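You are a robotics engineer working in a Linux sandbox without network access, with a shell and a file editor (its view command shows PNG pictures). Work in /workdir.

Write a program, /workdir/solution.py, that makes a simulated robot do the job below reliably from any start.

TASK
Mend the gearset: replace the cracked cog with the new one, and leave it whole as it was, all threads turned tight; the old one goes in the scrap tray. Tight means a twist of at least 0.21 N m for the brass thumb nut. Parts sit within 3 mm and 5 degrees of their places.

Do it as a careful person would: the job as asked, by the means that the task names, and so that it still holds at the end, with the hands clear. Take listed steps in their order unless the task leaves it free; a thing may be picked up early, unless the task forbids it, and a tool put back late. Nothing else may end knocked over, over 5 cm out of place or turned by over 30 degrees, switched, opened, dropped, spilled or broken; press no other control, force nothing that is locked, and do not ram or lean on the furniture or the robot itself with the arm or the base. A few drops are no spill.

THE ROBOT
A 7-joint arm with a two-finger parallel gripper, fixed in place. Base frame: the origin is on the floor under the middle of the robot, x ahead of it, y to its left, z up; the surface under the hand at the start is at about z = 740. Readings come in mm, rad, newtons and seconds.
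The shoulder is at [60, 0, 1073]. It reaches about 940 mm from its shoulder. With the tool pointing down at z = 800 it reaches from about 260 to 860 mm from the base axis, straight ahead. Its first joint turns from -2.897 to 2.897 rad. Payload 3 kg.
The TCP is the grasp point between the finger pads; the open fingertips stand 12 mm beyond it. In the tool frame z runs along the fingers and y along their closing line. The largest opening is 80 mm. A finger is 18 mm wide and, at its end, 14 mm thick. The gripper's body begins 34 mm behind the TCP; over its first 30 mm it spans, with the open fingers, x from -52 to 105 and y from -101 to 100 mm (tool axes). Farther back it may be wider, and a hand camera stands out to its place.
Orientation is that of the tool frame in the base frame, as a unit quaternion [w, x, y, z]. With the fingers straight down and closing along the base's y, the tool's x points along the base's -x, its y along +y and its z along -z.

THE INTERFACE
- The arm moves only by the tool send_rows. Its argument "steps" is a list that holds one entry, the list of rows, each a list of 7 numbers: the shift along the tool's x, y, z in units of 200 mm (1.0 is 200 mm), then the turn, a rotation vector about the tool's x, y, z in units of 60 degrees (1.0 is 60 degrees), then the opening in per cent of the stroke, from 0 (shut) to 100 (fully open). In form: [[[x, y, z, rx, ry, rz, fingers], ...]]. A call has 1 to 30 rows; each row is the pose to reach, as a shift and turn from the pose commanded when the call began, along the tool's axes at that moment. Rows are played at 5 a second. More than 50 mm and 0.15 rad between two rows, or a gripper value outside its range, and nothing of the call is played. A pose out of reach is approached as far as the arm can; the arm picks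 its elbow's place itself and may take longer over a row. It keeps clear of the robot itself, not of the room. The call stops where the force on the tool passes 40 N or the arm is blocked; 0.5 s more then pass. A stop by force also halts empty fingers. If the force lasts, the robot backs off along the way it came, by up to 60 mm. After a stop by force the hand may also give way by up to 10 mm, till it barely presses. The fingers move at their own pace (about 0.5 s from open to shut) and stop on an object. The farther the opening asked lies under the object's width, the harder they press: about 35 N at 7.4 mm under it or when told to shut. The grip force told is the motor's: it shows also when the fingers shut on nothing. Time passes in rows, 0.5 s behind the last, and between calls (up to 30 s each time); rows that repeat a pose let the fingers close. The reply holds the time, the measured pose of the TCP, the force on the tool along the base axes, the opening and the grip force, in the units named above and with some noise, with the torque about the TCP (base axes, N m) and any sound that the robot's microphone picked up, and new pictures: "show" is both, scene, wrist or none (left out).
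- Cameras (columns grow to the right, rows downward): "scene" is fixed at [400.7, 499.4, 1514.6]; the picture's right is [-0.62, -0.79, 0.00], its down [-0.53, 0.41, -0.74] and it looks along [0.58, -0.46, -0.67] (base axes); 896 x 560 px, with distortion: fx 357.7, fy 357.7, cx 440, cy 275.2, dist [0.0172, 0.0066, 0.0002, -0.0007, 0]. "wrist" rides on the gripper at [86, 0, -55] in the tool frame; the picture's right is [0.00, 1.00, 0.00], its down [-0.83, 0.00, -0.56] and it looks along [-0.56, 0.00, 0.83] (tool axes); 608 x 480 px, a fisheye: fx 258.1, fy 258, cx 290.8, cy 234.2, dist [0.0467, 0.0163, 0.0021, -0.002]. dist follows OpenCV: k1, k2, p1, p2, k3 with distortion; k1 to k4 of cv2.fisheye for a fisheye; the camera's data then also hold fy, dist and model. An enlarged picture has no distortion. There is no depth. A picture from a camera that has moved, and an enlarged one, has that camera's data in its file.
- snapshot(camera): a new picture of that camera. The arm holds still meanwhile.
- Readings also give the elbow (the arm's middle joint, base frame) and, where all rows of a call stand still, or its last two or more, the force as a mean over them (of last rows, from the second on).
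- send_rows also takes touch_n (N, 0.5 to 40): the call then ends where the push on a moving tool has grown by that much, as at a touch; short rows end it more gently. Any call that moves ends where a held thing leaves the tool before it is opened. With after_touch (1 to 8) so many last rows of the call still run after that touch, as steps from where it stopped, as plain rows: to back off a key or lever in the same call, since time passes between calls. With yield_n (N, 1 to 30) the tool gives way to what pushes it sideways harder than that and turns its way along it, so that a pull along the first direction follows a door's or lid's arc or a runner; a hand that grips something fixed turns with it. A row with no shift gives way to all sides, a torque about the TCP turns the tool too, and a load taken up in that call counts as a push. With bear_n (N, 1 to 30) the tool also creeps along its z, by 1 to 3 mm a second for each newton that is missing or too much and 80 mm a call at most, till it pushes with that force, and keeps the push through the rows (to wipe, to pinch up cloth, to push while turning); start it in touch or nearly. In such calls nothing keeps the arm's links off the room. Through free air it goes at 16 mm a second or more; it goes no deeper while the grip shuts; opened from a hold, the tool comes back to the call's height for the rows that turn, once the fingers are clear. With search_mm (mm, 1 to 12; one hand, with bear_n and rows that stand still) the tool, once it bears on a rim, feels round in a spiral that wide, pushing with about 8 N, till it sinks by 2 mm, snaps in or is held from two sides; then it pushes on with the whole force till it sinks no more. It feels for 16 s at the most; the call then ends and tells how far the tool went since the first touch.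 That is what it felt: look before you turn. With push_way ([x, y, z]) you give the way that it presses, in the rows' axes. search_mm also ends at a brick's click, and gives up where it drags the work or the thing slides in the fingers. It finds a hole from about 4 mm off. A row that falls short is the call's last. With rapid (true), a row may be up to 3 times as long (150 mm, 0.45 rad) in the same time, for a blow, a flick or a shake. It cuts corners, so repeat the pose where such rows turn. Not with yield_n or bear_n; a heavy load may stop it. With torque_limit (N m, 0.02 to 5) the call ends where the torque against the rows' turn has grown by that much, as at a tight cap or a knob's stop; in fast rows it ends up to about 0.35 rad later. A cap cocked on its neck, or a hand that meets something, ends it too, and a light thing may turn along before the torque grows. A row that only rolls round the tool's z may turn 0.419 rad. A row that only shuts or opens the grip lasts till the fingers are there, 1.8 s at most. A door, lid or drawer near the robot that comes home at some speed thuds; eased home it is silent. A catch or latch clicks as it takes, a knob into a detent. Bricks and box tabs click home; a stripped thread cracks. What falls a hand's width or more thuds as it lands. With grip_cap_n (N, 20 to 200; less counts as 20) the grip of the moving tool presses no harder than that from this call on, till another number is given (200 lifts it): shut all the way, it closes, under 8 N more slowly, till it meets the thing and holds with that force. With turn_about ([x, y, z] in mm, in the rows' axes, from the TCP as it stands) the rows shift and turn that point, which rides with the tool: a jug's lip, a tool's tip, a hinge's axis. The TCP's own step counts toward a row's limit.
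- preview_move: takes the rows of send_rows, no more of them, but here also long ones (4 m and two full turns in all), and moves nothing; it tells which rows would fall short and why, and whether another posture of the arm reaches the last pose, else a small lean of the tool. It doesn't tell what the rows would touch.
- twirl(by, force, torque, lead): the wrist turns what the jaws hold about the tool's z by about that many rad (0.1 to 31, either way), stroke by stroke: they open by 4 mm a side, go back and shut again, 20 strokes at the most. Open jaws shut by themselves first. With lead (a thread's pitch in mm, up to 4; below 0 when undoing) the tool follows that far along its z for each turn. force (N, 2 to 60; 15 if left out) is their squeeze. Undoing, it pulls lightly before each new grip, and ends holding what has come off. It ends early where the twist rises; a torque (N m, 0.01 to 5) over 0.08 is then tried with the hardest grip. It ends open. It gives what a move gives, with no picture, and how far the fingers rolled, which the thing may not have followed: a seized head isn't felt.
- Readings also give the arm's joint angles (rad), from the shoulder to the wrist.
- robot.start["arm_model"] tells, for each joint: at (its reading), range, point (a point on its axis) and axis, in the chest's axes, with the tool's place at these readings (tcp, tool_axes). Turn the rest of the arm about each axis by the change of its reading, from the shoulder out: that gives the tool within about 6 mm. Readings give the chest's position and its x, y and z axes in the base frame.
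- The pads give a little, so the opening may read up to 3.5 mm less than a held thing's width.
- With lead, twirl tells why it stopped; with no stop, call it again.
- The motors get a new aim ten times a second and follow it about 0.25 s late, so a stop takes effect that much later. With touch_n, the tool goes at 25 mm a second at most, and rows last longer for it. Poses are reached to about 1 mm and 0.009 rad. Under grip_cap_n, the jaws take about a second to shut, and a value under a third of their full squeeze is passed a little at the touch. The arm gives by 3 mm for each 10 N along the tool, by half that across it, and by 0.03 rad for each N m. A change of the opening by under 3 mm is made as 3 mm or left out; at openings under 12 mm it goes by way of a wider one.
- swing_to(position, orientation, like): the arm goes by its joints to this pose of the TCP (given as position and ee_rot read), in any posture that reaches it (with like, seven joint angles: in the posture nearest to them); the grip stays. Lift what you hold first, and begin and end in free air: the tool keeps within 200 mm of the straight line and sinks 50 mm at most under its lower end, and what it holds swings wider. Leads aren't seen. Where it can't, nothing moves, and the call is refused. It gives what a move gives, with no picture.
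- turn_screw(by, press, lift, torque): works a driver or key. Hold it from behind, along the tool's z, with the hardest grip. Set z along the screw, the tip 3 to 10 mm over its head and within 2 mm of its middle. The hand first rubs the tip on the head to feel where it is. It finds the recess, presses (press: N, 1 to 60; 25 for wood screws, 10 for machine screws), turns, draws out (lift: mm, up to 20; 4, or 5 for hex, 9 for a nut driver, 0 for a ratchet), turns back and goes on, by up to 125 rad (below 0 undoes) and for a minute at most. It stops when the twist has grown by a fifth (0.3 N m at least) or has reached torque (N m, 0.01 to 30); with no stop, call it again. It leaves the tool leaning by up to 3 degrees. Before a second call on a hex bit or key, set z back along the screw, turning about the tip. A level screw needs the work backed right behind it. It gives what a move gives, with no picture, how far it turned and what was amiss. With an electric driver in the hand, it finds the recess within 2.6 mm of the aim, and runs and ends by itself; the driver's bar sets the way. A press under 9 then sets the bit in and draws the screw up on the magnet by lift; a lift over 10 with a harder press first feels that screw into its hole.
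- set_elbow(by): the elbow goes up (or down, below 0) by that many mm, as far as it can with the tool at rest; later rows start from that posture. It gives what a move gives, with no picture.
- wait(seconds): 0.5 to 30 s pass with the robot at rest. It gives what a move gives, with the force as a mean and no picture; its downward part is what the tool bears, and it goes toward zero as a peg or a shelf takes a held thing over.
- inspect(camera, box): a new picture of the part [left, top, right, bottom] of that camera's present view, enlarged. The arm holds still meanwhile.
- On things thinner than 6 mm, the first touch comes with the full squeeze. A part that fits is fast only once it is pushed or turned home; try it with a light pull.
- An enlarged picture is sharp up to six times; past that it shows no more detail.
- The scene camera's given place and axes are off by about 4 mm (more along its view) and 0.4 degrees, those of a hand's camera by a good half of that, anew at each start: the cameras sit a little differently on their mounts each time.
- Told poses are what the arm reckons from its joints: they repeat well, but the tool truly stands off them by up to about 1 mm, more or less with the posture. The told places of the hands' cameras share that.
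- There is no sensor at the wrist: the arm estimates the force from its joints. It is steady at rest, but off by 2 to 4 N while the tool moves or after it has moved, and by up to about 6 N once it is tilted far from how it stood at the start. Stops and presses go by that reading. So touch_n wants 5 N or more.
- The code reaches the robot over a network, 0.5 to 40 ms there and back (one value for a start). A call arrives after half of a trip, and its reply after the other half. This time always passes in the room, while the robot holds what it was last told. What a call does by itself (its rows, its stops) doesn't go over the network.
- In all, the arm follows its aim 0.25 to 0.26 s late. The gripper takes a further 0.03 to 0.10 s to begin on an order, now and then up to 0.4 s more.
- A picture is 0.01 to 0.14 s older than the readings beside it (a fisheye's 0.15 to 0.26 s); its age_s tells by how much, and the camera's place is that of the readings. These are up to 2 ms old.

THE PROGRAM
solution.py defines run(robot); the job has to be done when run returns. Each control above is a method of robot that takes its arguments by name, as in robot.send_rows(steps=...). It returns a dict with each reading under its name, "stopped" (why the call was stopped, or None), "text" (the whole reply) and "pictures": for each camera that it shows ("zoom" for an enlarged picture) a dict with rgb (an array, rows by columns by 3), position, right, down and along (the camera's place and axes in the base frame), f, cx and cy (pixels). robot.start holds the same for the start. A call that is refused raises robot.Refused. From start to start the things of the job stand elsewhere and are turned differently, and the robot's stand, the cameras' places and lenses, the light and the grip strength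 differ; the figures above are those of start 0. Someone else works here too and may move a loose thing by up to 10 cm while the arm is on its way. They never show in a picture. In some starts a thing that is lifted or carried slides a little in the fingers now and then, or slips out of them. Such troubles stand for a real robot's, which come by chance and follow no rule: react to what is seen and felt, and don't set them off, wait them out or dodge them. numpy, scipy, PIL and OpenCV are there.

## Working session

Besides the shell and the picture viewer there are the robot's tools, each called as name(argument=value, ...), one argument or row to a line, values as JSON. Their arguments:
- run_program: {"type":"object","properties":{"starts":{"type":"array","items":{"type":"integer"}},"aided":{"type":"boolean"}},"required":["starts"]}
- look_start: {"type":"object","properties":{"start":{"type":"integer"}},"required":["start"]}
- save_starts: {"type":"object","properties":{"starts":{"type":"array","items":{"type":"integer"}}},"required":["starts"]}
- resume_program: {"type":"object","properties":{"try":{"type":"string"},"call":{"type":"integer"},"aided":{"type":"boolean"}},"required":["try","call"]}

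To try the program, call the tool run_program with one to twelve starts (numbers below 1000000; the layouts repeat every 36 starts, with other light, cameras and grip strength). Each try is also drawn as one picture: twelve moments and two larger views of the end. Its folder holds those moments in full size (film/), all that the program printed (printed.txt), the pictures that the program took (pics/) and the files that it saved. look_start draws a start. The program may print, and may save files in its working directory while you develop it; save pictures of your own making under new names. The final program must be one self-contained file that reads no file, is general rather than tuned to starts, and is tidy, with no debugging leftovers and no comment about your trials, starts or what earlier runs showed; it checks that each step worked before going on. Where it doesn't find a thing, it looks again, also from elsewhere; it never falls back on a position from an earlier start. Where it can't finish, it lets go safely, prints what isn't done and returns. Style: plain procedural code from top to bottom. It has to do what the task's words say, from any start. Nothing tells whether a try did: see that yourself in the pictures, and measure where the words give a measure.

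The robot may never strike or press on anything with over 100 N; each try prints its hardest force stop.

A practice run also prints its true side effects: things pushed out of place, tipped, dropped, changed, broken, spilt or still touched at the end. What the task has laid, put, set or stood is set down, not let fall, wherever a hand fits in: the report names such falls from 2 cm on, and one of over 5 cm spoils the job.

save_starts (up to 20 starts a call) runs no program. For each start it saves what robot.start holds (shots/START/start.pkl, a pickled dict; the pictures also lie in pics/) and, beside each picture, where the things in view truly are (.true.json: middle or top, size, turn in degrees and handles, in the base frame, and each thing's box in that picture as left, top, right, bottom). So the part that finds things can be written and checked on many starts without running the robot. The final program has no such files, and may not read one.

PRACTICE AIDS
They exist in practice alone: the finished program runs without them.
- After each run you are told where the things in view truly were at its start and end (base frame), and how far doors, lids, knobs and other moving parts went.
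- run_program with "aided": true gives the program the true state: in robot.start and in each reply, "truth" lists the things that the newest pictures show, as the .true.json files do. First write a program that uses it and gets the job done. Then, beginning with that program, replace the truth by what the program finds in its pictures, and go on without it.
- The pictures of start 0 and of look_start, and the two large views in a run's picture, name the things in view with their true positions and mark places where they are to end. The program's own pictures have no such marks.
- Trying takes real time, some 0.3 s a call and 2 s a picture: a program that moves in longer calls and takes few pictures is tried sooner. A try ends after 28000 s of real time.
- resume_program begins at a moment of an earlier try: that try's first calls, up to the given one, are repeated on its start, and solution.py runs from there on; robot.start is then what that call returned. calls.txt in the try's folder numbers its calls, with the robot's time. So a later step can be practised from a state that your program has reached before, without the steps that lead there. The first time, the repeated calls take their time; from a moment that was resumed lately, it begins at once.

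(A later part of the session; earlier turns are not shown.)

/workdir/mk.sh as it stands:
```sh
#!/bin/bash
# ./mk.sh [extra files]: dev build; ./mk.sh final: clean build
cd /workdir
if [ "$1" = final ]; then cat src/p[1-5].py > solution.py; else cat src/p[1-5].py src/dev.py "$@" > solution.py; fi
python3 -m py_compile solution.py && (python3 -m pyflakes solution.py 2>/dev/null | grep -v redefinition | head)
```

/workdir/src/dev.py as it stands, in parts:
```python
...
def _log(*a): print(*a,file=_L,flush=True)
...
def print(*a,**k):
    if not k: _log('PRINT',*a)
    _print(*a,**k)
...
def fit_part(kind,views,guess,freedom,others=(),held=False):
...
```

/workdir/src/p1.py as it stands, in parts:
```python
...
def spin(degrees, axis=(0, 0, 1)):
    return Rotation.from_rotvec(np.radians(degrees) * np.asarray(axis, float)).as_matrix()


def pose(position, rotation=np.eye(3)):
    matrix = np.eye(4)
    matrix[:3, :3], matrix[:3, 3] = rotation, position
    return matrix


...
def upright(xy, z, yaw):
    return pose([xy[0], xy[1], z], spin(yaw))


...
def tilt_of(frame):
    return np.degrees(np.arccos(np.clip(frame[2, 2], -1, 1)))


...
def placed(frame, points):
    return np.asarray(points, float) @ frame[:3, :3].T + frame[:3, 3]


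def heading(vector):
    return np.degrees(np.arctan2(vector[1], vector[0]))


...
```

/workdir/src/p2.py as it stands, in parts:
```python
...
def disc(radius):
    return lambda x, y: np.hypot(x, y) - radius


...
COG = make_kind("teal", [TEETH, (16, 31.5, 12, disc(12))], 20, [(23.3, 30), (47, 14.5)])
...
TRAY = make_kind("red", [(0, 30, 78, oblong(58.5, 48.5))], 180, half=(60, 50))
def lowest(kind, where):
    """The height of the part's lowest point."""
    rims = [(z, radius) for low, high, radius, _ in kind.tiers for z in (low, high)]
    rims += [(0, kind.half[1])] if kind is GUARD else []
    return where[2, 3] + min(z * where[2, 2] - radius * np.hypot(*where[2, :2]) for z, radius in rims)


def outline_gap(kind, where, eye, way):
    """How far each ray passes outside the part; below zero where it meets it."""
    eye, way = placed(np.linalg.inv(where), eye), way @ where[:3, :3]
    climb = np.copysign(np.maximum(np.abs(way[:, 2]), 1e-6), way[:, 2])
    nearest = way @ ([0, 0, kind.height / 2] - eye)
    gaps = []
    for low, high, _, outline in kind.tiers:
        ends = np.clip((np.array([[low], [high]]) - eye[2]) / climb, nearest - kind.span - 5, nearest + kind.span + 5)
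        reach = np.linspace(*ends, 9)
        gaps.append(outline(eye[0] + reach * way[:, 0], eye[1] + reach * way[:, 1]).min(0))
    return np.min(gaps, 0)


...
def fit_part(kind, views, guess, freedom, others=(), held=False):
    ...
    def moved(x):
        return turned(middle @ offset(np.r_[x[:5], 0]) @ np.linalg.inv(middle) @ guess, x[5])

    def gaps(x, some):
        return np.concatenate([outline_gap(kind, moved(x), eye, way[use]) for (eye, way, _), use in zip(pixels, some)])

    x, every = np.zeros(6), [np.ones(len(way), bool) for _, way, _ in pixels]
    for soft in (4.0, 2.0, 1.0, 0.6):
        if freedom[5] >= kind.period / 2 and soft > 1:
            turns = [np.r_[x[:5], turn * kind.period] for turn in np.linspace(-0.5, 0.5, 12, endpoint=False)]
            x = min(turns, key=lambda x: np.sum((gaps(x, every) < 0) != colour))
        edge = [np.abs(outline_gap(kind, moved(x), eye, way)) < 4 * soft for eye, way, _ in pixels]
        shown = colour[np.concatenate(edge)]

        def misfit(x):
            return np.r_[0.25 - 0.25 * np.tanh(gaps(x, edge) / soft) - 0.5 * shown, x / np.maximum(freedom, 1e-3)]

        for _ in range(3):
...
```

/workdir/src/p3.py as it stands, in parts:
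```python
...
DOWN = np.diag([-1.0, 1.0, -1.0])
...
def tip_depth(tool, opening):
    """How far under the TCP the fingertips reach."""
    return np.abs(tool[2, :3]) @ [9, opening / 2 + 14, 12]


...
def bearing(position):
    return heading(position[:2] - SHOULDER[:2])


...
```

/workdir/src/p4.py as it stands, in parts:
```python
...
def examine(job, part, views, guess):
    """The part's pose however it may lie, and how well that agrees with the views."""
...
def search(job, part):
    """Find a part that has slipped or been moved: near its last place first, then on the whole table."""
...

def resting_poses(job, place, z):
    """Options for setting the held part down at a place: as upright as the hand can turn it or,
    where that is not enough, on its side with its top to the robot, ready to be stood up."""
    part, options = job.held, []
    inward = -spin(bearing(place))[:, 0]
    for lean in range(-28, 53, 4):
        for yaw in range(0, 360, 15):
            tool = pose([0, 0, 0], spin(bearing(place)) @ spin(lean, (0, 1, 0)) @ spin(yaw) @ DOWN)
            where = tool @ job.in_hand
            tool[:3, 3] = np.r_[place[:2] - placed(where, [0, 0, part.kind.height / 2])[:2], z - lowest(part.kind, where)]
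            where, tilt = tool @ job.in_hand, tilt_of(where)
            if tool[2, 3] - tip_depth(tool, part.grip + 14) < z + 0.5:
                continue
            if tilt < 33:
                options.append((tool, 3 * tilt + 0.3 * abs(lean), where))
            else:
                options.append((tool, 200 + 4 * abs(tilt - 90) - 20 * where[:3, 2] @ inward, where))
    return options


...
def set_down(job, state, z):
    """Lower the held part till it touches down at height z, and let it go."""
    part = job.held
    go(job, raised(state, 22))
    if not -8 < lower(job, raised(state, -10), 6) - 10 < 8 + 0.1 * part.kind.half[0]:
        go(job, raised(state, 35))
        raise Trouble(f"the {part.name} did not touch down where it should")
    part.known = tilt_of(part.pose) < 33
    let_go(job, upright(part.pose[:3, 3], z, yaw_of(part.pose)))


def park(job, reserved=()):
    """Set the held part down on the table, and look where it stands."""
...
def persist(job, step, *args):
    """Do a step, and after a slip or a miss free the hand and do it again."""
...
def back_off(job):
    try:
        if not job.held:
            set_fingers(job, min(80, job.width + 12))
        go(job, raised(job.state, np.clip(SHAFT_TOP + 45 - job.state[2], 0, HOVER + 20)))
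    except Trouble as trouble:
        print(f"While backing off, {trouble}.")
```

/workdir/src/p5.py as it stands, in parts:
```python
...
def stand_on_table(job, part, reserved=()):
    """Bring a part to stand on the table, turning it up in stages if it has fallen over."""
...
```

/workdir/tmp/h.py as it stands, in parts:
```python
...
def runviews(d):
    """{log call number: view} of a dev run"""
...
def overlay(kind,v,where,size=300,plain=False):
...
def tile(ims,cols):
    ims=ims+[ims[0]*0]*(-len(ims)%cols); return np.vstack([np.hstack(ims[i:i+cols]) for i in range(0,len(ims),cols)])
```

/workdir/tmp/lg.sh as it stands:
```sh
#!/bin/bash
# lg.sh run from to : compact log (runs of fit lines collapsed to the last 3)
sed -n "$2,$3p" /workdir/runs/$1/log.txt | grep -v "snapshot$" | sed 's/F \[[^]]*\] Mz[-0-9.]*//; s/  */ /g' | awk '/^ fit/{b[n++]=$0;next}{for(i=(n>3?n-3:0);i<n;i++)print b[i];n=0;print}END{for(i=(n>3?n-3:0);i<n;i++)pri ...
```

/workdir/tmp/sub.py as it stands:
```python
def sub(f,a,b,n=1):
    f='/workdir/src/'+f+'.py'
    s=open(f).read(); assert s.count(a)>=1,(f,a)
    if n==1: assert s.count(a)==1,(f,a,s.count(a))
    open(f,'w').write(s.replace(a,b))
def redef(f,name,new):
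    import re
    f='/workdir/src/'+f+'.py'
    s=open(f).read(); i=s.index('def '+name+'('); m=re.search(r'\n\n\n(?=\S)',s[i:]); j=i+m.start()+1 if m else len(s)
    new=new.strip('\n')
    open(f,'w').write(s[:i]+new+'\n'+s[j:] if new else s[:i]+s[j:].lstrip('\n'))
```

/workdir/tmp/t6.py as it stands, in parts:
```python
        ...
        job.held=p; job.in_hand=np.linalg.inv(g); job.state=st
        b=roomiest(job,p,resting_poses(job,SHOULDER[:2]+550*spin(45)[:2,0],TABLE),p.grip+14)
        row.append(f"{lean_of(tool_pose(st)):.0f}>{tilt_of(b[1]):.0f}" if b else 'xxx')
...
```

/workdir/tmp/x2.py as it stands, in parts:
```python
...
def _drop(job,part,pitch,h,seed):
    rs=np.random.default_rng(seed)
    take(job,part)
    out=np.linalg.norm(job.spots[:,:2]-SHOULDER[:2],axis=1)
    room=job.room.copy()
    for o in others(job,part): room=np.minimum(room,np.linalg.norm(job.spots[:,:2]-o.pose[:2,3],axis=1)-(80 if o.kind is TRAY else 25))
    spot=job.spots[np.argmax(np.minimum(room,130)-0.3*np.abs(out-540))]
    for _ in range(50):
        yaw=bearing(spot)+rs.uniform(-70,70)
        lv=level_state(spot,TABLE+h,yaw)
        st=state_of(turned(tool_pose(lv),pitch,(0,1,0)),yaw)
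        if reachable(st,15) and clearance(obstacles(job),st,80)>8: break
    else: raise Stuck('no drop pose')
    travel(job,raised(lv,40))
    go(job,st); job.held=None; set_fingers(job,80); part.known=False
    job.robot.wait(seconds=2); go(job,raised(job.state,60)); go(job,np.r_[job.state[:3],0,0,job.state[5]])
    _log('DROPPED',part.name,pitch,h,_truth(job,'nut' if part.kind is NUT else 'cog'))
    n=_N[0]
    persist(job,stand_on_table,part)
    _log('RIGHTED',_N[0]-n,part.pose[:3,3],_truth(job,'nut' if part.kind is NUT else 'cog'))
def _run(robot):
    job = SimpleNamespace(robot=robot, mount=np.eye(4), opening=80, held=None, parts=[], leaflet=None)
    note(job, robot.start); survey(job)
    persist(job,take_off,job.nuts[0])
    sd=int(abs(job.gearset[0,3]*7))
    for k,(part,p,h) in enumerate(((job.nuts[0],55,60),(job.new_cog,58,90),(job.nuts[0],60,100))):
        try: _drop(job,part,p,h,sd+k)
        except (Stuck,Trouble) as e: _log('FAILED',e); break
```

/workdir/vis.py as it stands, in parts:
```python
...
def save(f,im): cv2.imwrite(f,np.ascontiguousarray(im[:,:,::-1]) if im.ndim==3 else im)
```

```bash
cd /workdir; python3 - <<'E'
s=open('/workdir/tmp/x2.py').read()
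s=s.replace('''    persist(job,stand_on_table,part)
    _log('RIGHTED\'''','''    for _ in range(2):
        try:
            if job.held: park(job)
            stand_on_table(job,part); break
        except Trouble as e:
            print('Again',e); back_off(job)
            if _N[0]-n>150: raise
    _log('RIGHTED\'''')
s=s.replace("(job.nuts[0],55,60),(job.new_cog,58,90),(job.nuts[0],60,100)","(job.nuts[0],55,60),(job.new_cog,75,100),(job.nuts[0],70,90)")
s=s.replace("except (Stuck,Trouble) as e: _log('FAILED',e); break","except (Stuck,Trouble) as e:\n            _log('FAILED',e); back_off(job)\n            if job.held or _N[0]>330: break")
open('/workdir/tmp/x2.py','w').write(s)
E
./mk.sh tmp/x2.py
```

```text
(no output)
```

run_program(
  starts=[0,5,13,21],
  aided=true,
)

```text
start 0: the program ran to its end; ended at 471 s after 161 calls; force stops 0; side effects: none; picture: runs/020_start0/film.png
truly, at the start (base frame, mm): ring gear middle [635.0, 95.0, 762.0], turned -90.0 degrees; sun gear middle [635.0, 95.0, 792.0], turned -90.0 degrees; cog middle [440.0, 137.0, 756.0], turned -131.0 degrees; cog middle [657.0, 57.0, 770.0], turned -60.0 degrees; cog middle [657.0, 133.0, 770.0], turned 60.0 degrees; clear guard middle [635.0, 95.0, 801.0], turned -90.0 degrees; brass thumb nut middle [635.0, 199.0, 803.0], turned -90.0 degrees; brass thumb nut middle [635.0, -9.0, 803.0], turned -90.0 degrees; red hand knob middle [635.0, 95.0, 823.0], turned -90.0 degrees; cracked cog middle [591.0, 95.0, 770.0], turned 180.0 degrees; scrap tray top [641.0, -261.0, 744.0], turned -73.0 degrees; scrap tray middle [641.0, -261.0, 755.0], turned -73.0 degrees; leaflet middle [858.0, 73.0, 873.0], turned -91.0 degrees
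truly, at the end (base frame, mm): ring gear middle [635.0, 95.0, 762.0], turned -90.0 degrees; sun gear middle [635.0, 95.0, 792.0], turned -90.0 degrees; cog middle [657.0, 57.0, 770.0], turned -60.0 degrees; cog middle [657.0, 133.0, 770.0], turned 60.0 degrees; clear guard middle [635.0, 95.0, 801.0], turned -90.0 degrees; brass thumb nut middle [428.0, -311.0, 748.0], turned 161.0 degrees; brass thumb nut middle [635.0, -9.0, 803.0], turned -90.0 degrees; red hand knob middle [635.0, 95.0, 823.0], turned -90.0 degrees; cracked cog middle [591.0, 95.0, 770.0], turned 180.0 degrees; scrap tray top [641.0, -261.0, 744.0], turned -73.0 degrees; scrap tray middle [641.0, -261.0, 755.0], turned -73.0 degrees
calls 161 sim 470.7

start 5: the program ran to its end; ended at 488 s after 158 calls; force stops 0; side effects: none; picture: runs/020_start5/film.png
truly, at the start (base frame, mm): ring gear middle [417.0, 622.0, 762.0], turned -45.0 degrees; sun gear middle [417.0, 622.0, 792.0], turned -45.0 degrees; cog middle [150.0, 731.0, 756.0], turned 68.0 degrees; cog middle [460.0, 611.0, 770.0], turned -15.0 degrees; cog middle [406.0, 665.0, 770.0], turned 105.0 degrees; clear guard middle [417.0, 622.0, 801.0], turned -45.0 degrees; brass thumb nut middle [344.0, 696.0, 803.0], turned -45.0 degrees; brass thumb nut middle [491.0, 549.0, 803.0], turned -45.0 degrees; red hand knob middle [417.0, 622.0, 823.0], turned -45.0 degrees; cracked cog middle [386.0, 591.0, 770.0], turned -135.0 degrees; scrap tray top [554.0, 441.0, 744.0], turned -69.0 degrees; scrap tray middle [554.0, 441.0, 755.0], turned -69.0 degrees
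truly, at the end (base frame, mm): ring gear middle [417.0, 622.0, 762.0], turned -45.0 degrees; sun gear middle [417.0, 622.0, 792.0], turned -45.0 degrees; cog middle [544.0, 176.0, 756.0], turned 39.0 degrees; cog middle [460.0, 611.0, 770.0], turned -15.0 degrees; cog middle [406.0, 665.0, 770.0], turned 105.0 degrees; clear guard middle [417.0, 622.0, 801.0], turned -45.0 degrees; brass thumb nut middle [120.0, 516.0, 748.0], turned -44.0 degrees; brass thumb nut middle [491.0, 549.0, 803.0], turned -45.0 degrees; red hand knob middle [417.0, 622.0, 823.0], turned -45.0 degrees; cracked cog middle [386.0, 591.0, 770.0], turned -135.0 degrees; scrap tray top [554.0, 441.0, 744.0], turned -69.0 degrees; scrap tray middle [554.0, 441.0, 755.0], turned -69.0 degrees
calls 158 sim 487.6

start 13: the program ran to its end; ended at 594 s after 204 calls; force stops 0; side effects: none; picture: runs/020_start13/film.png
truly, at the start (base frame, mm): ring gear middle [635.0, 145.0, 762.0], turned -90.0 degrees; sun gear middle [635.0, 145.0, 792.0], turned -90.0 degrees; cog middle [645.0, 339.0, 756.0], turned -123.0 degrees; cog middle [657.0, 107.0, 770.0], turned -60.0 degrees; cog middle [657.0, 183.0, 770.0], turned 60.0 degrees; clear guard middle [635.0, 145.0, 801.0], turned -90.0 degrees; brass thumb nut middle [635.0, 249.0, 803.0], turned -90.0 degrees; brass thumb nut middle [635.0, 41.0, 803.0], turned -90.0 degrees; red hand knob middle [635.0, 145.0, 823.0], turned -90.0 degrees; cracked cog middle [591.0, 145.0, 770.0], turned -180.0 degrees; scrap tray top [666.0, -165.0, 744.0], turned -90.0 degrees
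truly, at the end (base frame, mm): ring gear middle [635.0, 145.0, 762.0], turned -90.0 degrees; sun gear middle [635.0, 145.0, 792.0], turned -90.0 degrees; cog middle [459.0, -266.0, 756.0], turned 156.0 degrees; cog middle [657.0, 107.0, 770.0], turned -60.0 degrees; cog middle [657.0, 183.0, 770.0], turned 60.0 degrees; clear guard middle [635.0, 145.0, 801.0], turned -90.0 degrees; brass thumb nut middle [336.0, 453.0, 748.0], turned 150.0 degrees; brass thumb nut middle [635.0, 41.0, 803.0], turned -90.0 degrees; red hand knob middle [635.0, 145.0, 823.0], turned -90.0 degrees; cracked cog middle [591.0, 145.0, 770.0], turned -180.0 degrees; scrap tray top [666.0, -165.0, 744.0], turned -90.0 degrees
calls 204 sim 593.6

start 21: the program ran to its end; ended at 789 s after 258 calls; force stops 0; side effects: none; picture: runs/020_start21/film.png
truly, at the start (base frame, mm): ring gear middle [735.0, 195.0, 762.0], turned -90.0 degrees; sun gear middle [735.0, 195.0, 792.0], turned -90.0 degrees; cog middle [591.0, 371.0, 756.0], turned -41.0 degrees; cog middle [757.0, 157.0, 770.0], turned -60.0 degrees; cog middle [757.0, 233.0, 770.0], turned 60.0 degrees; clear guard middle [735.0, 195.0, 801.0], turned -90.0 degrees; brass thumb nut middle [735.0, 299.0, 803.0], turned -90.0 degrees; brass thumb nut middle [735.0, 91.0, 803.0], turned -90.0 degrees; red hand knob middle [735.0, 195.0, 823.0], turned -90.0 degrees; cracked cog middle [691.0, 195.0, 770.0], turned 180.0 degrees; scrap tray top [879.0, -108.0, 744.0], turned -64.0 degrees
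truly, at the end (base frame, mm): ring gear middle [735.0, 195.0, 762.0], turned -90.0 degrees; sun gear middle [735.0, 195.0, 792.0], turned -90.0 degrees; cog middle [518.0, 261.0, 759.0], turned -113.0 degrees; cog middle [757.0, 157.0, 770.0], turned -60.0 degrees; cog middle [757.0, 233.0, 770.0], turned 60.0 degrees; clear guard middle [735.0, 195.0, 801.0], turned -90.0 degrees; brass thumb nut middle [581.0, -121.0, 748.0], turned -101.0 degrees; brass thumb nut middle [735.0, 91.0, 803.0], turned -90.0 degrees; red hand knob middle [735.0, 195.0, 823.0], turned -90.0 degrees; cracked cog middle [691.0, 195.0, 770.0], turned 180.0 degrees; scrap tray top [879.0, -108.0, 744.0], turned -64.0 degrees; scrap tray middle [879.0, -108.0, 755.0], turned -64.0 degrees
calls 258 sim 788.9
```

```bash
cd /workdir; grep -n "DROPPED\|RIGHTED\|FAILED\|PRINT" runs/020_start*/log.txt | cut -c1-220
```

```text
runs/020_start0/log.txt:60:DROPPED nut 55 60 [([358.0, 438.0, 748.0], -172.0, 0)]
runs/020_start0/log.txt:77:RIGHTED 15 [359.1 438.4 740. ] [([358.0, 438.0, 748.0], -172.0, 0)]
runs/020_start0/log.txt:93:DROPPED new cog 75 100 [([480.0, 421.0, 764.0], 177.0, 90)]
runs/020_start0/log.txt:149:RIGHTED 28 [459.4 422.  740. ] [([459.0, 422.0, 756.0], 64.0, 0)]
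runs/020_start0/log.txt:165:DROPPED nut 70 90 [([428.0, -311.0, 748.0], 161.0, 0)]
runs/020_start0/log.txt:182:RIGHTED 15 [ 428.4 -311.1  740. ] [([428.0, -311.0, 748.0], 161.0, 0)]
runs/020_start13/log.txt:59:DROPPED nut 55 60 [([374.0, 351.0, 748.0], 117.0, 180)]
runs/020_start13/log.txt:140:RIGHTED 54 [417.9 394.4 740. ] [([419.0, 394.0, 748.0], -147.0, 0)]
runs/020_start13/log.txt:150:FAILED the new cog left the fingers
runs/020_start13/log.txt:167:DROPPED nut 70 90 [([322.0, 430.0, 748.0], -51.0, 180)]
runs/020_start13/log.txt:251:RIGHTED 56 [335.3 453.3 740. ] [([336.0, 453.0, 748.0], 150.0, 0)]
runs/020_start21/log.txt:60:DROPPED nut 55 60 [([548.0, -185.0, 748.0], -64.0, 180)]
runs/020_start21/log.txt:144:RIGHTED 55 [ 561.3 -186.1  740. ] [([561.0, -187.0, 748.0], 5.0, 0)]
runs/020_start21/log.txt:159:DROPPED new cog 75 100 [([488.0, 232.0, 759.0], -75.0, 125)]
runs/020_start21/log.txt:321:RIGHTED 83 [522.1 260.3 740. ] [([518.0, 261.0, 759.0], -113.0, 125)]
runs/020_start21/log.txt:340:DROPPED nut 70 90 [([581.0, -121.0, 748.0], -101.0, 0)]
runs/020_start21/log.txt:359:RIGHTED 16 [ 581.5 -120.3  740. ] [([581.0, -121.0, 748.0], -101.0, 0)]
runs/020_start5/log.txt:59:DROPPED nut 55 60 [([137.0, 518.0, 755.0], 57.0, 90)]
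runs/020_start5/log.txt:114:RIGHTED 27 [135.8 525.6 740. ] [([135.0, 525.0, 748.0], 32.0, 0)]
runs/020_start5/log.txt:130:DROPPED new cog 75 100 [([544.0, 176.0, 756.0], 39.0, 0)]
runs/020_start5/log.txt:147:RIGHTED 15 [544.9 175.6 740. ] [([544.0, 176.0, 756.0], 39.0, 0)]
runs/020_start5/log.txt:162:DROPPED nut 70 90 [([120.0, 516.0, 748.0], -44.0, 0)]
runs/020_start5/log.txt:179:RIGHTED 15 [120.3 516.3 740. ] [([120.0, 516.0, 748.0], -44.0, 0)]
```

```bash
cd /workdir; tmp/lg.sh 020_start21 159 321
```

```text
DROPPED new cog 75 100 [([488.0, 232.0, 759.0], -75.0, 125)]
#138 t470 views_round>travel 5 [480. 199.3 910.6 -0.1 0.1 85.4] w79.9 
#141 t476 views_round>travel 21 [480.3 199.7 909.5 -0. -0.1 -34.7] w79.9 
 fit COG x2 [487.6 227.8 749.2] tilt0/0 yaw-8.5 a=0.83 0.9s err[-0.4 -4.2 6.2] dyaw6.5 tilt125
#144 t480 views_round>travel 7 [462.3 244. 829.1 -0. -0.1 -32.2] w79.9 
#147 t486 views_round>travel 21 [486.1 197.7 829.2 0.2 0.2 88.2] w79.9 
#150 t492 views_round>travel 21 [514.3 242.3 829.1 -0.2 -0.2 208.1] w79.9 
 fit COG x3 [495.7 229.7 750.2] tilt45/179 yaw-20.0 a=0.78 2.5s err[-3.7 -2.2 2.5] dyaw-5.0 tilt125
 fit COG x3 [478.2 229.7 751.7] tilt46/-1 yaw-12.3 a=0.76 2.6s err[ 1.6 -2.6 3.9] dyaw2.7 tilt125
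 fit COG x3 [478.2 238.9 760. ] tilt88/-45 yaw40.6 a=0.75 2.6s err[ 1.5 -4.4 1.6] dyaw-4.4 tilt125
#153 t528 reach_for>travel 22 [494.4 233. 829.1 0.1 0.3 62.1] w63.0 
#154 t531 reach_for>travel 11 [484.9 230.2 810.7 0. 0.8 -0.8] w63.0 
#155 t532 take>reach_for 2 [485.3 229.5 790.3 0. 0.8 -0.8] w63.0 
#156 t535 reach_for>lower 12 {'touch_n': 7} [485.3 229.3 760.3 -0.1 0.3 -0.8] w63.0 
#157 t536 hold>set_fingers 1 [485.3 229.3 760.4 -0.1 0.3 -0.8] w45.2 g40 
#158 t538 take>lift 4 [485.7 229.5 780.5 -0.1 0.3 -0.8] w45.2 g41 
#159 t541 hover_over>travel 11 [511.2 259.4 790.9 -19.8 34.9 29.8] w45.2 g41 
#160 t542 park>set_down 2 [510.8 259.1 778.8 -20.2 34.1 30.3] w45.2 g41 
#161 t544 set_down>lower 13 {'touch_n': 6} [511.8 259.1 762.2 -19.8 34.4 29.7] w44.8 g41 stopped in row 9: the force on the tool changed by as much as was asked; the comm
#162 t545 let_go>set_fingers 1 [511.6 259.1 761.9 -19.8 34.9 29.8] w60.8 
#163 t546 set_down>let_go 3 [511.2 259. 811.7 -19.8 34.9 29.8] w60.8 
 fit COG x1 [513.6 260.2 740. ] tilt0/0 yaw6.9 a=0.80 0.7s err[ 4.6 0.2 -3. ] dyaw8.9 tilt125
 fit COG x1 [512.5 258.5 740. ] tilt0/0 yaw14.7 a=0.80 0.7s err[ 3.5 -1.5 -3. ] dyaw-3.3 tilt125
#166 t552 views_round>travel 16 [513. 260.8 910.7 -0.3 -0.3 89.8] w79.9 
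#169 t558 views_round>travel 21 [513.1 259.5 909.5 0.3 0.1 -30.3] w79.9 
 fit COG x2 [512.3 259.1 747. ] tilt0/0 yaw15.9 a=0.80 0.9s err[ 3.3 -0.9 4. ] dyaw-2.1 tilt125
#172 t562 views_round>travel 6 [485.5 274.1 827. -0.1 0.1 -30.2] w79.9 
#175 t568 views_round>travel 21 [512.8 229.7 826.4 -0.2 -0.1 89.9] w79.9 
#178 t574 views_round>travel 21 [538.5 273.4 827.7 0.2 -0.2 209.7] w79.9 
 fit COG x3 [513.1 257. 772.4] tilt172/143 yaw-25.7 a=0.78 3.0s err[ 2.4 -1.7 -2.5] dyaw-3.7 tilt125
 fit COG x3 [512.3 247.3 772.5] tilt132/93 yaw-6.8 a=0.78 2.8s err[ 2.7 -0.9 2.8] dyaw-4.8 tilt125
 fit COG x3 [519.1 251.1 771.1] tilt130/134 yaw57.7 a=0.85 2.7s err[ 1.6 -0.1 1.9] dyaw-0.3 tilt125
#181 t610 reach_for>travel 22 [523.3 265.5 827.6 -12.5 -12.3 64.7] w62.8 
#182 t614 reach_for>travel 18 [510.8 259.2 812.4 -22.8 -22.1 -46.1] w62.8 
#183 t615 take>reach_for 2 [511.3 258.3 791.4 -22.6 -21.5 -46. ] w62.8 
#184 t618 reach_for>lower 12 {'touch_n': 7} [511.6 259.7 761.7 -22.7 -21.9 -45.9] w62.8 
#185 t620 hold>set_fingers 1 [511.6 259.7 761.5 -22.7 -21.9 -45.9] w47.3 g41 
#186 t621 take>lift 4 [511.8 259.4 782.5 -22.7 -22. -45.9] w47.3 g41 
#187 t625 hover_over>travel 15 [519.7 259.5 798.3 -3.9 6.8 29.4] w47.3 g41 
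#188 t626 park>set_down 2 [519.4 259.5 785.5 -3.9 6.9 29.4] w47.3 g41 
#189 t628 set_down>lower 13 {'touch_n': 6} [520.1 259.9 765.5 -3.9 6.9 29.4] w47.2 g41 stopped in row 11: the force on the tool changed by as much as was asked; the comma
#190 t629 let_go>set_fingers 1 [520. 259.8 765.4 -3.9 6.9 29.4] w61.2 
#191 t630 set_down>let_go 3 [519.8 259.4 815. -3.9 6.9 29.4] w61.2 
#192 t634 views_round>travel 14 [533.8 267.7 910.4 -0.1 0.3 -30.5] w79.9 
#195 t640 views_round>travel 21 [533.2 267.1 910.1 -0.2 -0.1 89.4] w79.9 
 fit COG x2 [505.5 238.9 750. ] tilt0/0 yaw119.2 a=0.80 0.9s err[3.5 0.9 7. ] dyaw4.2 tilt126
#198 t644 views_round>travel 7 [504.2 208.7 829.2 -0. -0.2 88.5] w79.9 
#201 t650 views_round>travel 21 [532.8 253.5 829.7 -0.1 0.2 208. ] w79.9 
#204 t656 views_round>travel 22 [500.5 254.2 830.8 0.2 0.1 64. ] w79.9 
#205 t660 views_round>travel 16 [480.6 254.6 829.8 -0. -0.1 -31.8] w79.9 
 fit COG x3 [504.3 230.1 751.3] tilt44/91 yaw126.6 a=0.76 3.0s err[2.1 3.2 3.8] dyaw-8.4 tilt126
 fit COG x3 [520. 238.3 761.7] tilt93/180 yaw88.8 a=0.75 2.6s err[2. 0.3 2. ] dyaw-6.2 tilt126
 fit COG x3 [498.9 244. 750.6] tilt44/-47 yaw112.5 a=0.77 2.5s err[ 4.6 -2.1 3.1] dyaw-2.5 tilt126
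#208 t696 reach_for>travel 22 [502.3 239.1 829.7 -1.2 -1. 112.8] w63.0 
#209 t697 reach_for>travel 5 [505.9 236.1 810.6 -1.5 -1.4 133. ] w63.0 
#210 t698 take>reach_for 2 [506.2 237.1 791.7 -1. -0.8 132.9] w63.0 
#211 t701 reach_for>lower 13 {'touch_n': 7} [505.4 236.3 760.2 -1.1 -1.3 133.4] w63.0 
#212 t703 hold>set_fingers 1 [505.4 236.3 760.2 -1.1 -1.3 133.4] w46.3 g41 
#213 t704 take>lift 4 [505.7 236.1 780.8 -1.1 -1.3 133.4] w46.3 g40 
#214 t709 hover_over>travel 19 [510.9 259.3 790.1 -20.1 34.8 29.7] w46.3 g41 
#215 t710 park>set_down 2 [511.1 259.3 777.9 -19.7 34.6 30. ] w46.3 g41 
#216 t712 set_down>lower 13 {'touch_n': 6} [510.7 258.9 762.8 -19.8 34.6 30. ] w46.3 g41 stopped in row 8: the force on the tool changed by as much as was asked; the comm
#217 t713 let_go>set_fingers 1 [510.9 258.8 762.9 -19.9 34.7 29.7] w61.2 
#218 t714 set_down>let_go 3 [510.8 258.6 812.5 -20. 34.6 29.7] w61.2 
 fit COG x1 [519.1 259.6 740. ] tilt0/0 yaw17.7 a=0.78 0.8s err[ 1.1 -1.4 -3. ] dyaw-9.3 tilt125
 fit COG x1 [522.1 260.3 740. ] tilt0/0 yaw7.3 a=0.82 0.8s err[ 4.1 -0.7 -3. ] dyaw0.3 tilt125
RIGHTED 83 [522.1 260.3 740. ] [([518.0, 261.0, 759.0], -113.0, 125)]
```

```bash
cd /workdir; cat > tmp/a.py <<'E'
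exec(open('/workdir/tmp/h.py').read())
V,idx=runviews('020_start21'); print(list(idx))
vs=[V(n) for n in (146,149,152)]
from PIL import Image
ims=[]
best=None
c=np.array([488,232,759.])
for hd in range(0,360,20):
    w=pose(c,spin(hd)@spin(125,(0,1,0)))@pose([0,0,-16])
    p,a=fit_part(COG,vs,w,[10,10,10,20,20,180]); print(hd,round(a,2),round(tilt_of(p)),round(heading(p[:2,2])),placed(p,[0,0,16]))
    if best is None or a>best[1]: best=p,a
for v in vs: ims+=[overlay(COG,v,best[0],330,True),overlay(COG,v,best[0],330)]
Image.fromarray(tile(ims[::2]+ims[1::2],3)).save('/workdir/tmp/o.png')
E
python3 tmp/a.py
```

```text
[4, 8, 12, 15, 18, 21, 24, 27, 30, 43, 49, 52, 65, 68, 71, 74, 77, 80, 94, 97, 100, 103, 107, 120, 122, 125, 137, 140, 143, 146, 149, 152, 165, 168, 171, 174, 177, 180, 194, 197, 200, 203, 207, 220, 222, 225, 228, 240, 243, 246, 249, 252, 256, 258]
0 0.7 125 0 [488.4  230.47 759.29]
20 0.72 126 21 [488.74 230.97 758.7 ]
40 0.76 125 42 [488.92 231.59 758.59]
60 0.85 125 63 [488.87 231.52 758.16]
80 0.91 126 78 [487.49 231.8  758.66]
100 0.78 124 99 [487.27 232.02 759.06]
120 0.74 125 119 [485.54 231.59 759.72]
140 0.7 125 140 [485.01 230.38 759.36]
160 0.66 124 160 [486.14 230.55 759.73]
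180 0.66 125 -179 [486.78 230.82 759.88]
200 0.67 125 -160 [487.25 230.71 760.24]
220 0.7 125 -140 [487.83 229.75 760.51]
240 0.68 124 -121 [488.   229.99 759.97]
260 0.67 123 -100 [487.42 229.94 759.61]
280 0.68 122 -79 [486.37 229.45 759.64]
300 0.69 123 -61 [486.69 229.19 760.13]
320 0.7 125 -40 [487.54 229.26 760.7 ]
340 0.68 126 -20 [487.91 230.23 759.74]
```

View /workdir/tmp/o.png

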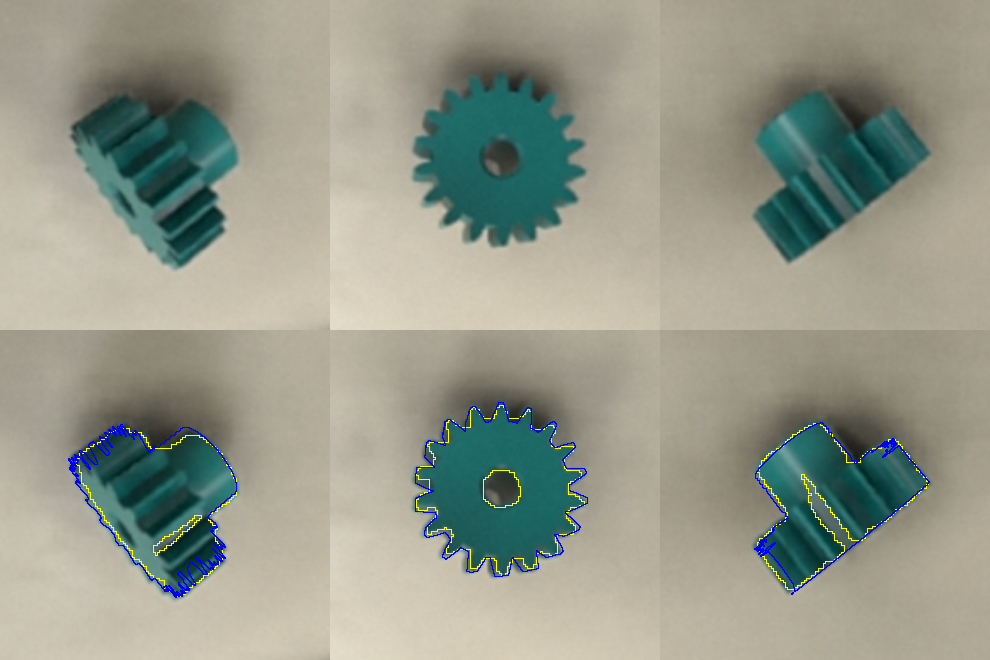

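```bash
cd /workdir; cat > tmp/a.py <<'E'
exec(open('/workdir/tmp/sub.py').read())
sub('p2','''def outline_gap(kind, where, eye, way):
    """How far each ray passes outside the part; below zero where it meets it."""
''','''def outline_gap(kind, where, eye, way, smooth=False):
    """How far each ray passes outside the part, or its smooth hull; below zero where it meets it."""
''')
sub('p2','''    for low, high, _, outline in kind.tiers:
        ends =''','''    for low, high, radius, outline in kind.tiers:
        outline = disc(0.96 * radius) if smooth else outline
        ends =''')
sub('p2','''    def gaps(x, some):
        return np.concatenate([outline_gap(kind, moved(x), eye, way[use]) for (eye, way, _), use in zip(pixels, some)])

    x, every = np.zeros(6), [np.ones(len(way), bool) for _, way, _ in pixels]
    for soft in (4.0, 2.0, 1.0, 0.6):
        if freedom[5] >= kind.period / 2 and soft > 1:
            turns = [np.r_[x[:5], turn * kind.period] for turn in np.linspace(-0.5, 0.5, 12, endpoint=False)]
            x = min(turns, key=lambda x: np.sum((gaps(x, every) < 0) != colour))
        edge = [np.abs(outline_gap(kind, moved(x), eye, way)) < 4 * soft for eye, way, _ in pixels]
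        shown = colour[np.concatenate(edge)]

        def misfit(x):
            return np.r_[0.25 - 0.25 * np.tanh(gaps(x, edge) / soft) - 0.5 * shown, x / np.maximum(freedom, 1e-3)]
''','''    def gaps(x, some, smooth=False):
        return np.concatenate([outline_gap(kind, moved(x), eye, way[use], smooth)
                               for (eye, way, _), use in zip(pixels, some)])

    x, every = np.zeros(6), [np.ones(len(way), bool) for _, way, _ in pixels]
    may_tip = freedom[3] > 0 and kind is not TRAY
    for soft in (4.0, 2.0, 1.5, 0.6) if may_tip else (4.0, 2.0, 1.0, 0.6):
        smooth = may_tip and soft >= 2
        if freedom[5] >= kind.period / 2 and soft > 1 and not smooth:
            turns = [np.r_[x[:5], turn * kind.period] for turn in np.linspace(-0.5, 0.5, 12, endpoint=False)]
            x = min(turns, key=lambda x: np.sum((gaps(x, every) < 0) != colour))
        edge = [np.abs(outline_gap(kind, moved(x), eye, way, smooth)) < 4 * soft for eye, way, _ in pixels]
        shown = colour[np.concatenate(edge)]

        def misfit(x):
            inside = 0.5 - 0.5 * np.tanh(gaps(x, edge, smooth) / soft)
            return np.r_[(inside - shown) / 2, x / np.maximum(freedom, 1e-3)]
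''')
E
cp -r src src_020; python3 tmp/a.py
cat > tmp/t7.py <<'E'
# examine regression: every "x3" group in the logs
exec(open('/workdir/tmp/h.py').read())
def cases(d):
    L=open(f'/workdir/runs/{d}/log.txt').read().split('\n'); snaps=[]; last=None; prev=''
    for l in L:
        if l.startswith('#') and l.split()[1]=='snapshot': snaps.append(int(l.split()[0][1:]))
        m=re.match(r'    fit (\w+) x3 \[([^\]]*)\].*err\[([^\]]*)\] dyaw\S+ tilt(\d+)',l)
        if m and ' x3 ' not in prev and 'tilt' in l:
            K=globals()[m.group(1)]; p=np.array(m.group(2).split(),float); e=np.array(m.group(3).split(),float)
            t=re.search(r'tilt(\d+)/(\S+)',l); tl,hd=float(t.group(1)),float(t.group(2))
            c=p+spin(hd)@spin(tl,(0,1,0))@[0,0,K.height/2]-e
            yield m.group(1),snaps[-3:],c,int(m.group(4))
        prev=l
for d in sys.argv[1:]:
    V,idx=runviews(d)
    for k,sn,c,tilt in cases(d):
        if len(d)>12 and d.startswith('019') and sn[0]>130: break
        K=globals()[k]; vs=[V(n) for n in sn]
        job=SimpleNamespace(gearset=upright((0,0),0,0),parts=[],held=None,tray=SimpleNamespace(known=False))
        t=time.time(); w,a=examine(job,SimpleNamespace(kind=K),vs,upright(c+[2,-2,0],c[2]-K.height/2+3,10))
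        print(d,sn[0],k,'true',tilt,'->',round(tilt_of(w)),'hd',round(heading(w[:2,2])),'a',round(a,2),placed(w,[0,0,K.height/2])-c,f'{time.time()-t:.0f}s',flush=True)
E
(python3 tmp/t7.py 020_start21 020_start5 > tmp/o1.txt 2>&1 &) ; python3 tmp/t7.py 020_start0 020_start13; sleep 60; cat tmp/o1.txt
```

```text
020_start0 74 NUT true 0 -> 1 hd -128 a 0.97 [ 1.02  0.28 -0.61] 10s
020_start0 107 COG true 90 -> 90 hd -93 a 0.92 [0.48 0.35 0.05] 79s
020_start0 153 NUT true 0 -> 1 hd -114 a 0.97 [ 0.44 -0.15 -0.37] 10s
020_start13 73 NUT true 180 -> 180 hd -89 a 0.96 [-0.69  0.54 -0.41] 10s
020_start13 98 NUT true 90 -> 94 hd -134 a 0.94 [-0.49  0.51 -0.32] 70s
020_start13 155 NUT true 180 -> 179 hd 153 a 0.96 [-0.62  0.07 -0.23] 9s
020_start13 182 NUT true 90 -> 94 hd -124 a 0.93 [-0.77 -0.24 -0.58] 69s
020_start21 74 NUT true 180 -> 179 hd -61 a 0.94 [-0.06  0.57 -0.45] 10s
020_start21 100 NUT true 90 -> 93 hd 166 a 0.91 [ 0.13  1.01 -0.41] 72s
020_start21 146 COG true 125 -> 126 hd 76 a 0.91 [-0.34 -0.29 -0.18] 80s
020_start21 174 COG true 125 -> 127 hd 128 a 0.92 [0.21 0.78 0.24] 80s
020_start21 200 COG true 126 -> 126 hd -170 a 0.91 [-0.07  0.1  -0.47] 62s
020_start21 249 NUT true 0 -> 1 hd -177 a 0.97 [ 0.41  0.7  -0.18] 7s
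```

```bash
cd /workdir; cat > tmp/a.py <<'E'
exec(open('/workdir/tmp/sub.py').read())
redef('p4','resting_poses','''
def resting_poses(job, place, z):
    """Options for setting the held part down at a place, as upright as the hand can turn it."""
    part, options = job.held, []
    for lean in range(-28, 53, 4):
        for yaw in range(0, 360, 15):
            tool = pose([0, 0, 0], spin(bearing(place)) @ spin(lean, (0, 1, 0)) @ spin(yaw) @ DOWN)
            where = tool @ job.in_hand
            middle = placed(where, [0, 0, part.kind.height / 2])
            tool[:3, 3] = np.r_[place[:2] - middle[:2], z - lowest(part.kind, where)]
            if tool[2, 3] - tip_depth(tool, part.grip + 14) > z + 0.5:
                options.append((tool, 4 * tilt_of(where) + 0.3 * abs(lean), tool @ job.in_hand))
    return options
''')
sub('p4','part.known = tilt_of(part.pose) < 33','part.known = tilt_of(part.pose) < 8')
E
python3 tmp/a.py; python3 tmp/t6.py
./mk.sh
```

```text
[('ring gear', [635.0, 95.0, 762.0]), ('sun gear', [635.0, 95.0, 792.0])]
NUT 180 r380: 26>102 26>102 26>102 26>102 | r450: 26>102 26>102 26>102 26>102 | r550: 26>102 26>102 26>102 26>102 | r650: 26>102 26>102 26>102 26>102 | r750: 26>102 26>102 26>102 26>102 | r800: 26>102 26>102 26>102 26>102
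NUT 90 r380: 28>10 28>10 16>22 28>10 | r450: 28>10 28>10 20>18 28>10 | r550: 28>10 28>10 28>10 28>10 | r650: 28>10 28>10 28>10 28>10 | r750: 8>30 28>10 28>10 28>10 | r800: 8>46 --- 28>10 ---
COG 90 r380: 32>6 32>6 16>22 32>6 | r450: 32>6 32>6 20>18 32>6 | r550: 32>6 32>6 28>10 32>6 | r650: 32>6 32>6 32>6 32>6 | r750: 8>30 32>6 32>6 32>6 | r800: 8>46 --- 32>6 ---
COG 127 r380: 29>46 29>46 17>58 29>46 | r450: 29>46 29>46 21>54 29>46 | r550: 29>46 29>46 29>46 29>46 | r650: 29>46 29>46 29>46 29>46 | r750: 9>66 29>46 29>46 29>46 | r800: 7>82 --- 29>46 ---
COG 180 r380: 26>102 26>102 26>102 26>102 | r450: 26>102 26>102 26>102 26>102 | r550: 26>102 26>102 26>102 26>102 | r650: 26>102 26>102 26>102 26>102 | r750: 26>102 26>102 26>102 26>102 | r800: 26>102 26>102 26>102 26>102
KNOB 90 r380: 32>6 32>6 16>22 32>6 | r450: 32>6 32>6 20>18 32>6 | r550: 32>6 32>6 28>10 32>6 | r650: 32>6 32>6 32>6 32>6 | r750: 8>30 32>6 32>6 32>6 | r800: 8>46 --- 32>6 ---
```

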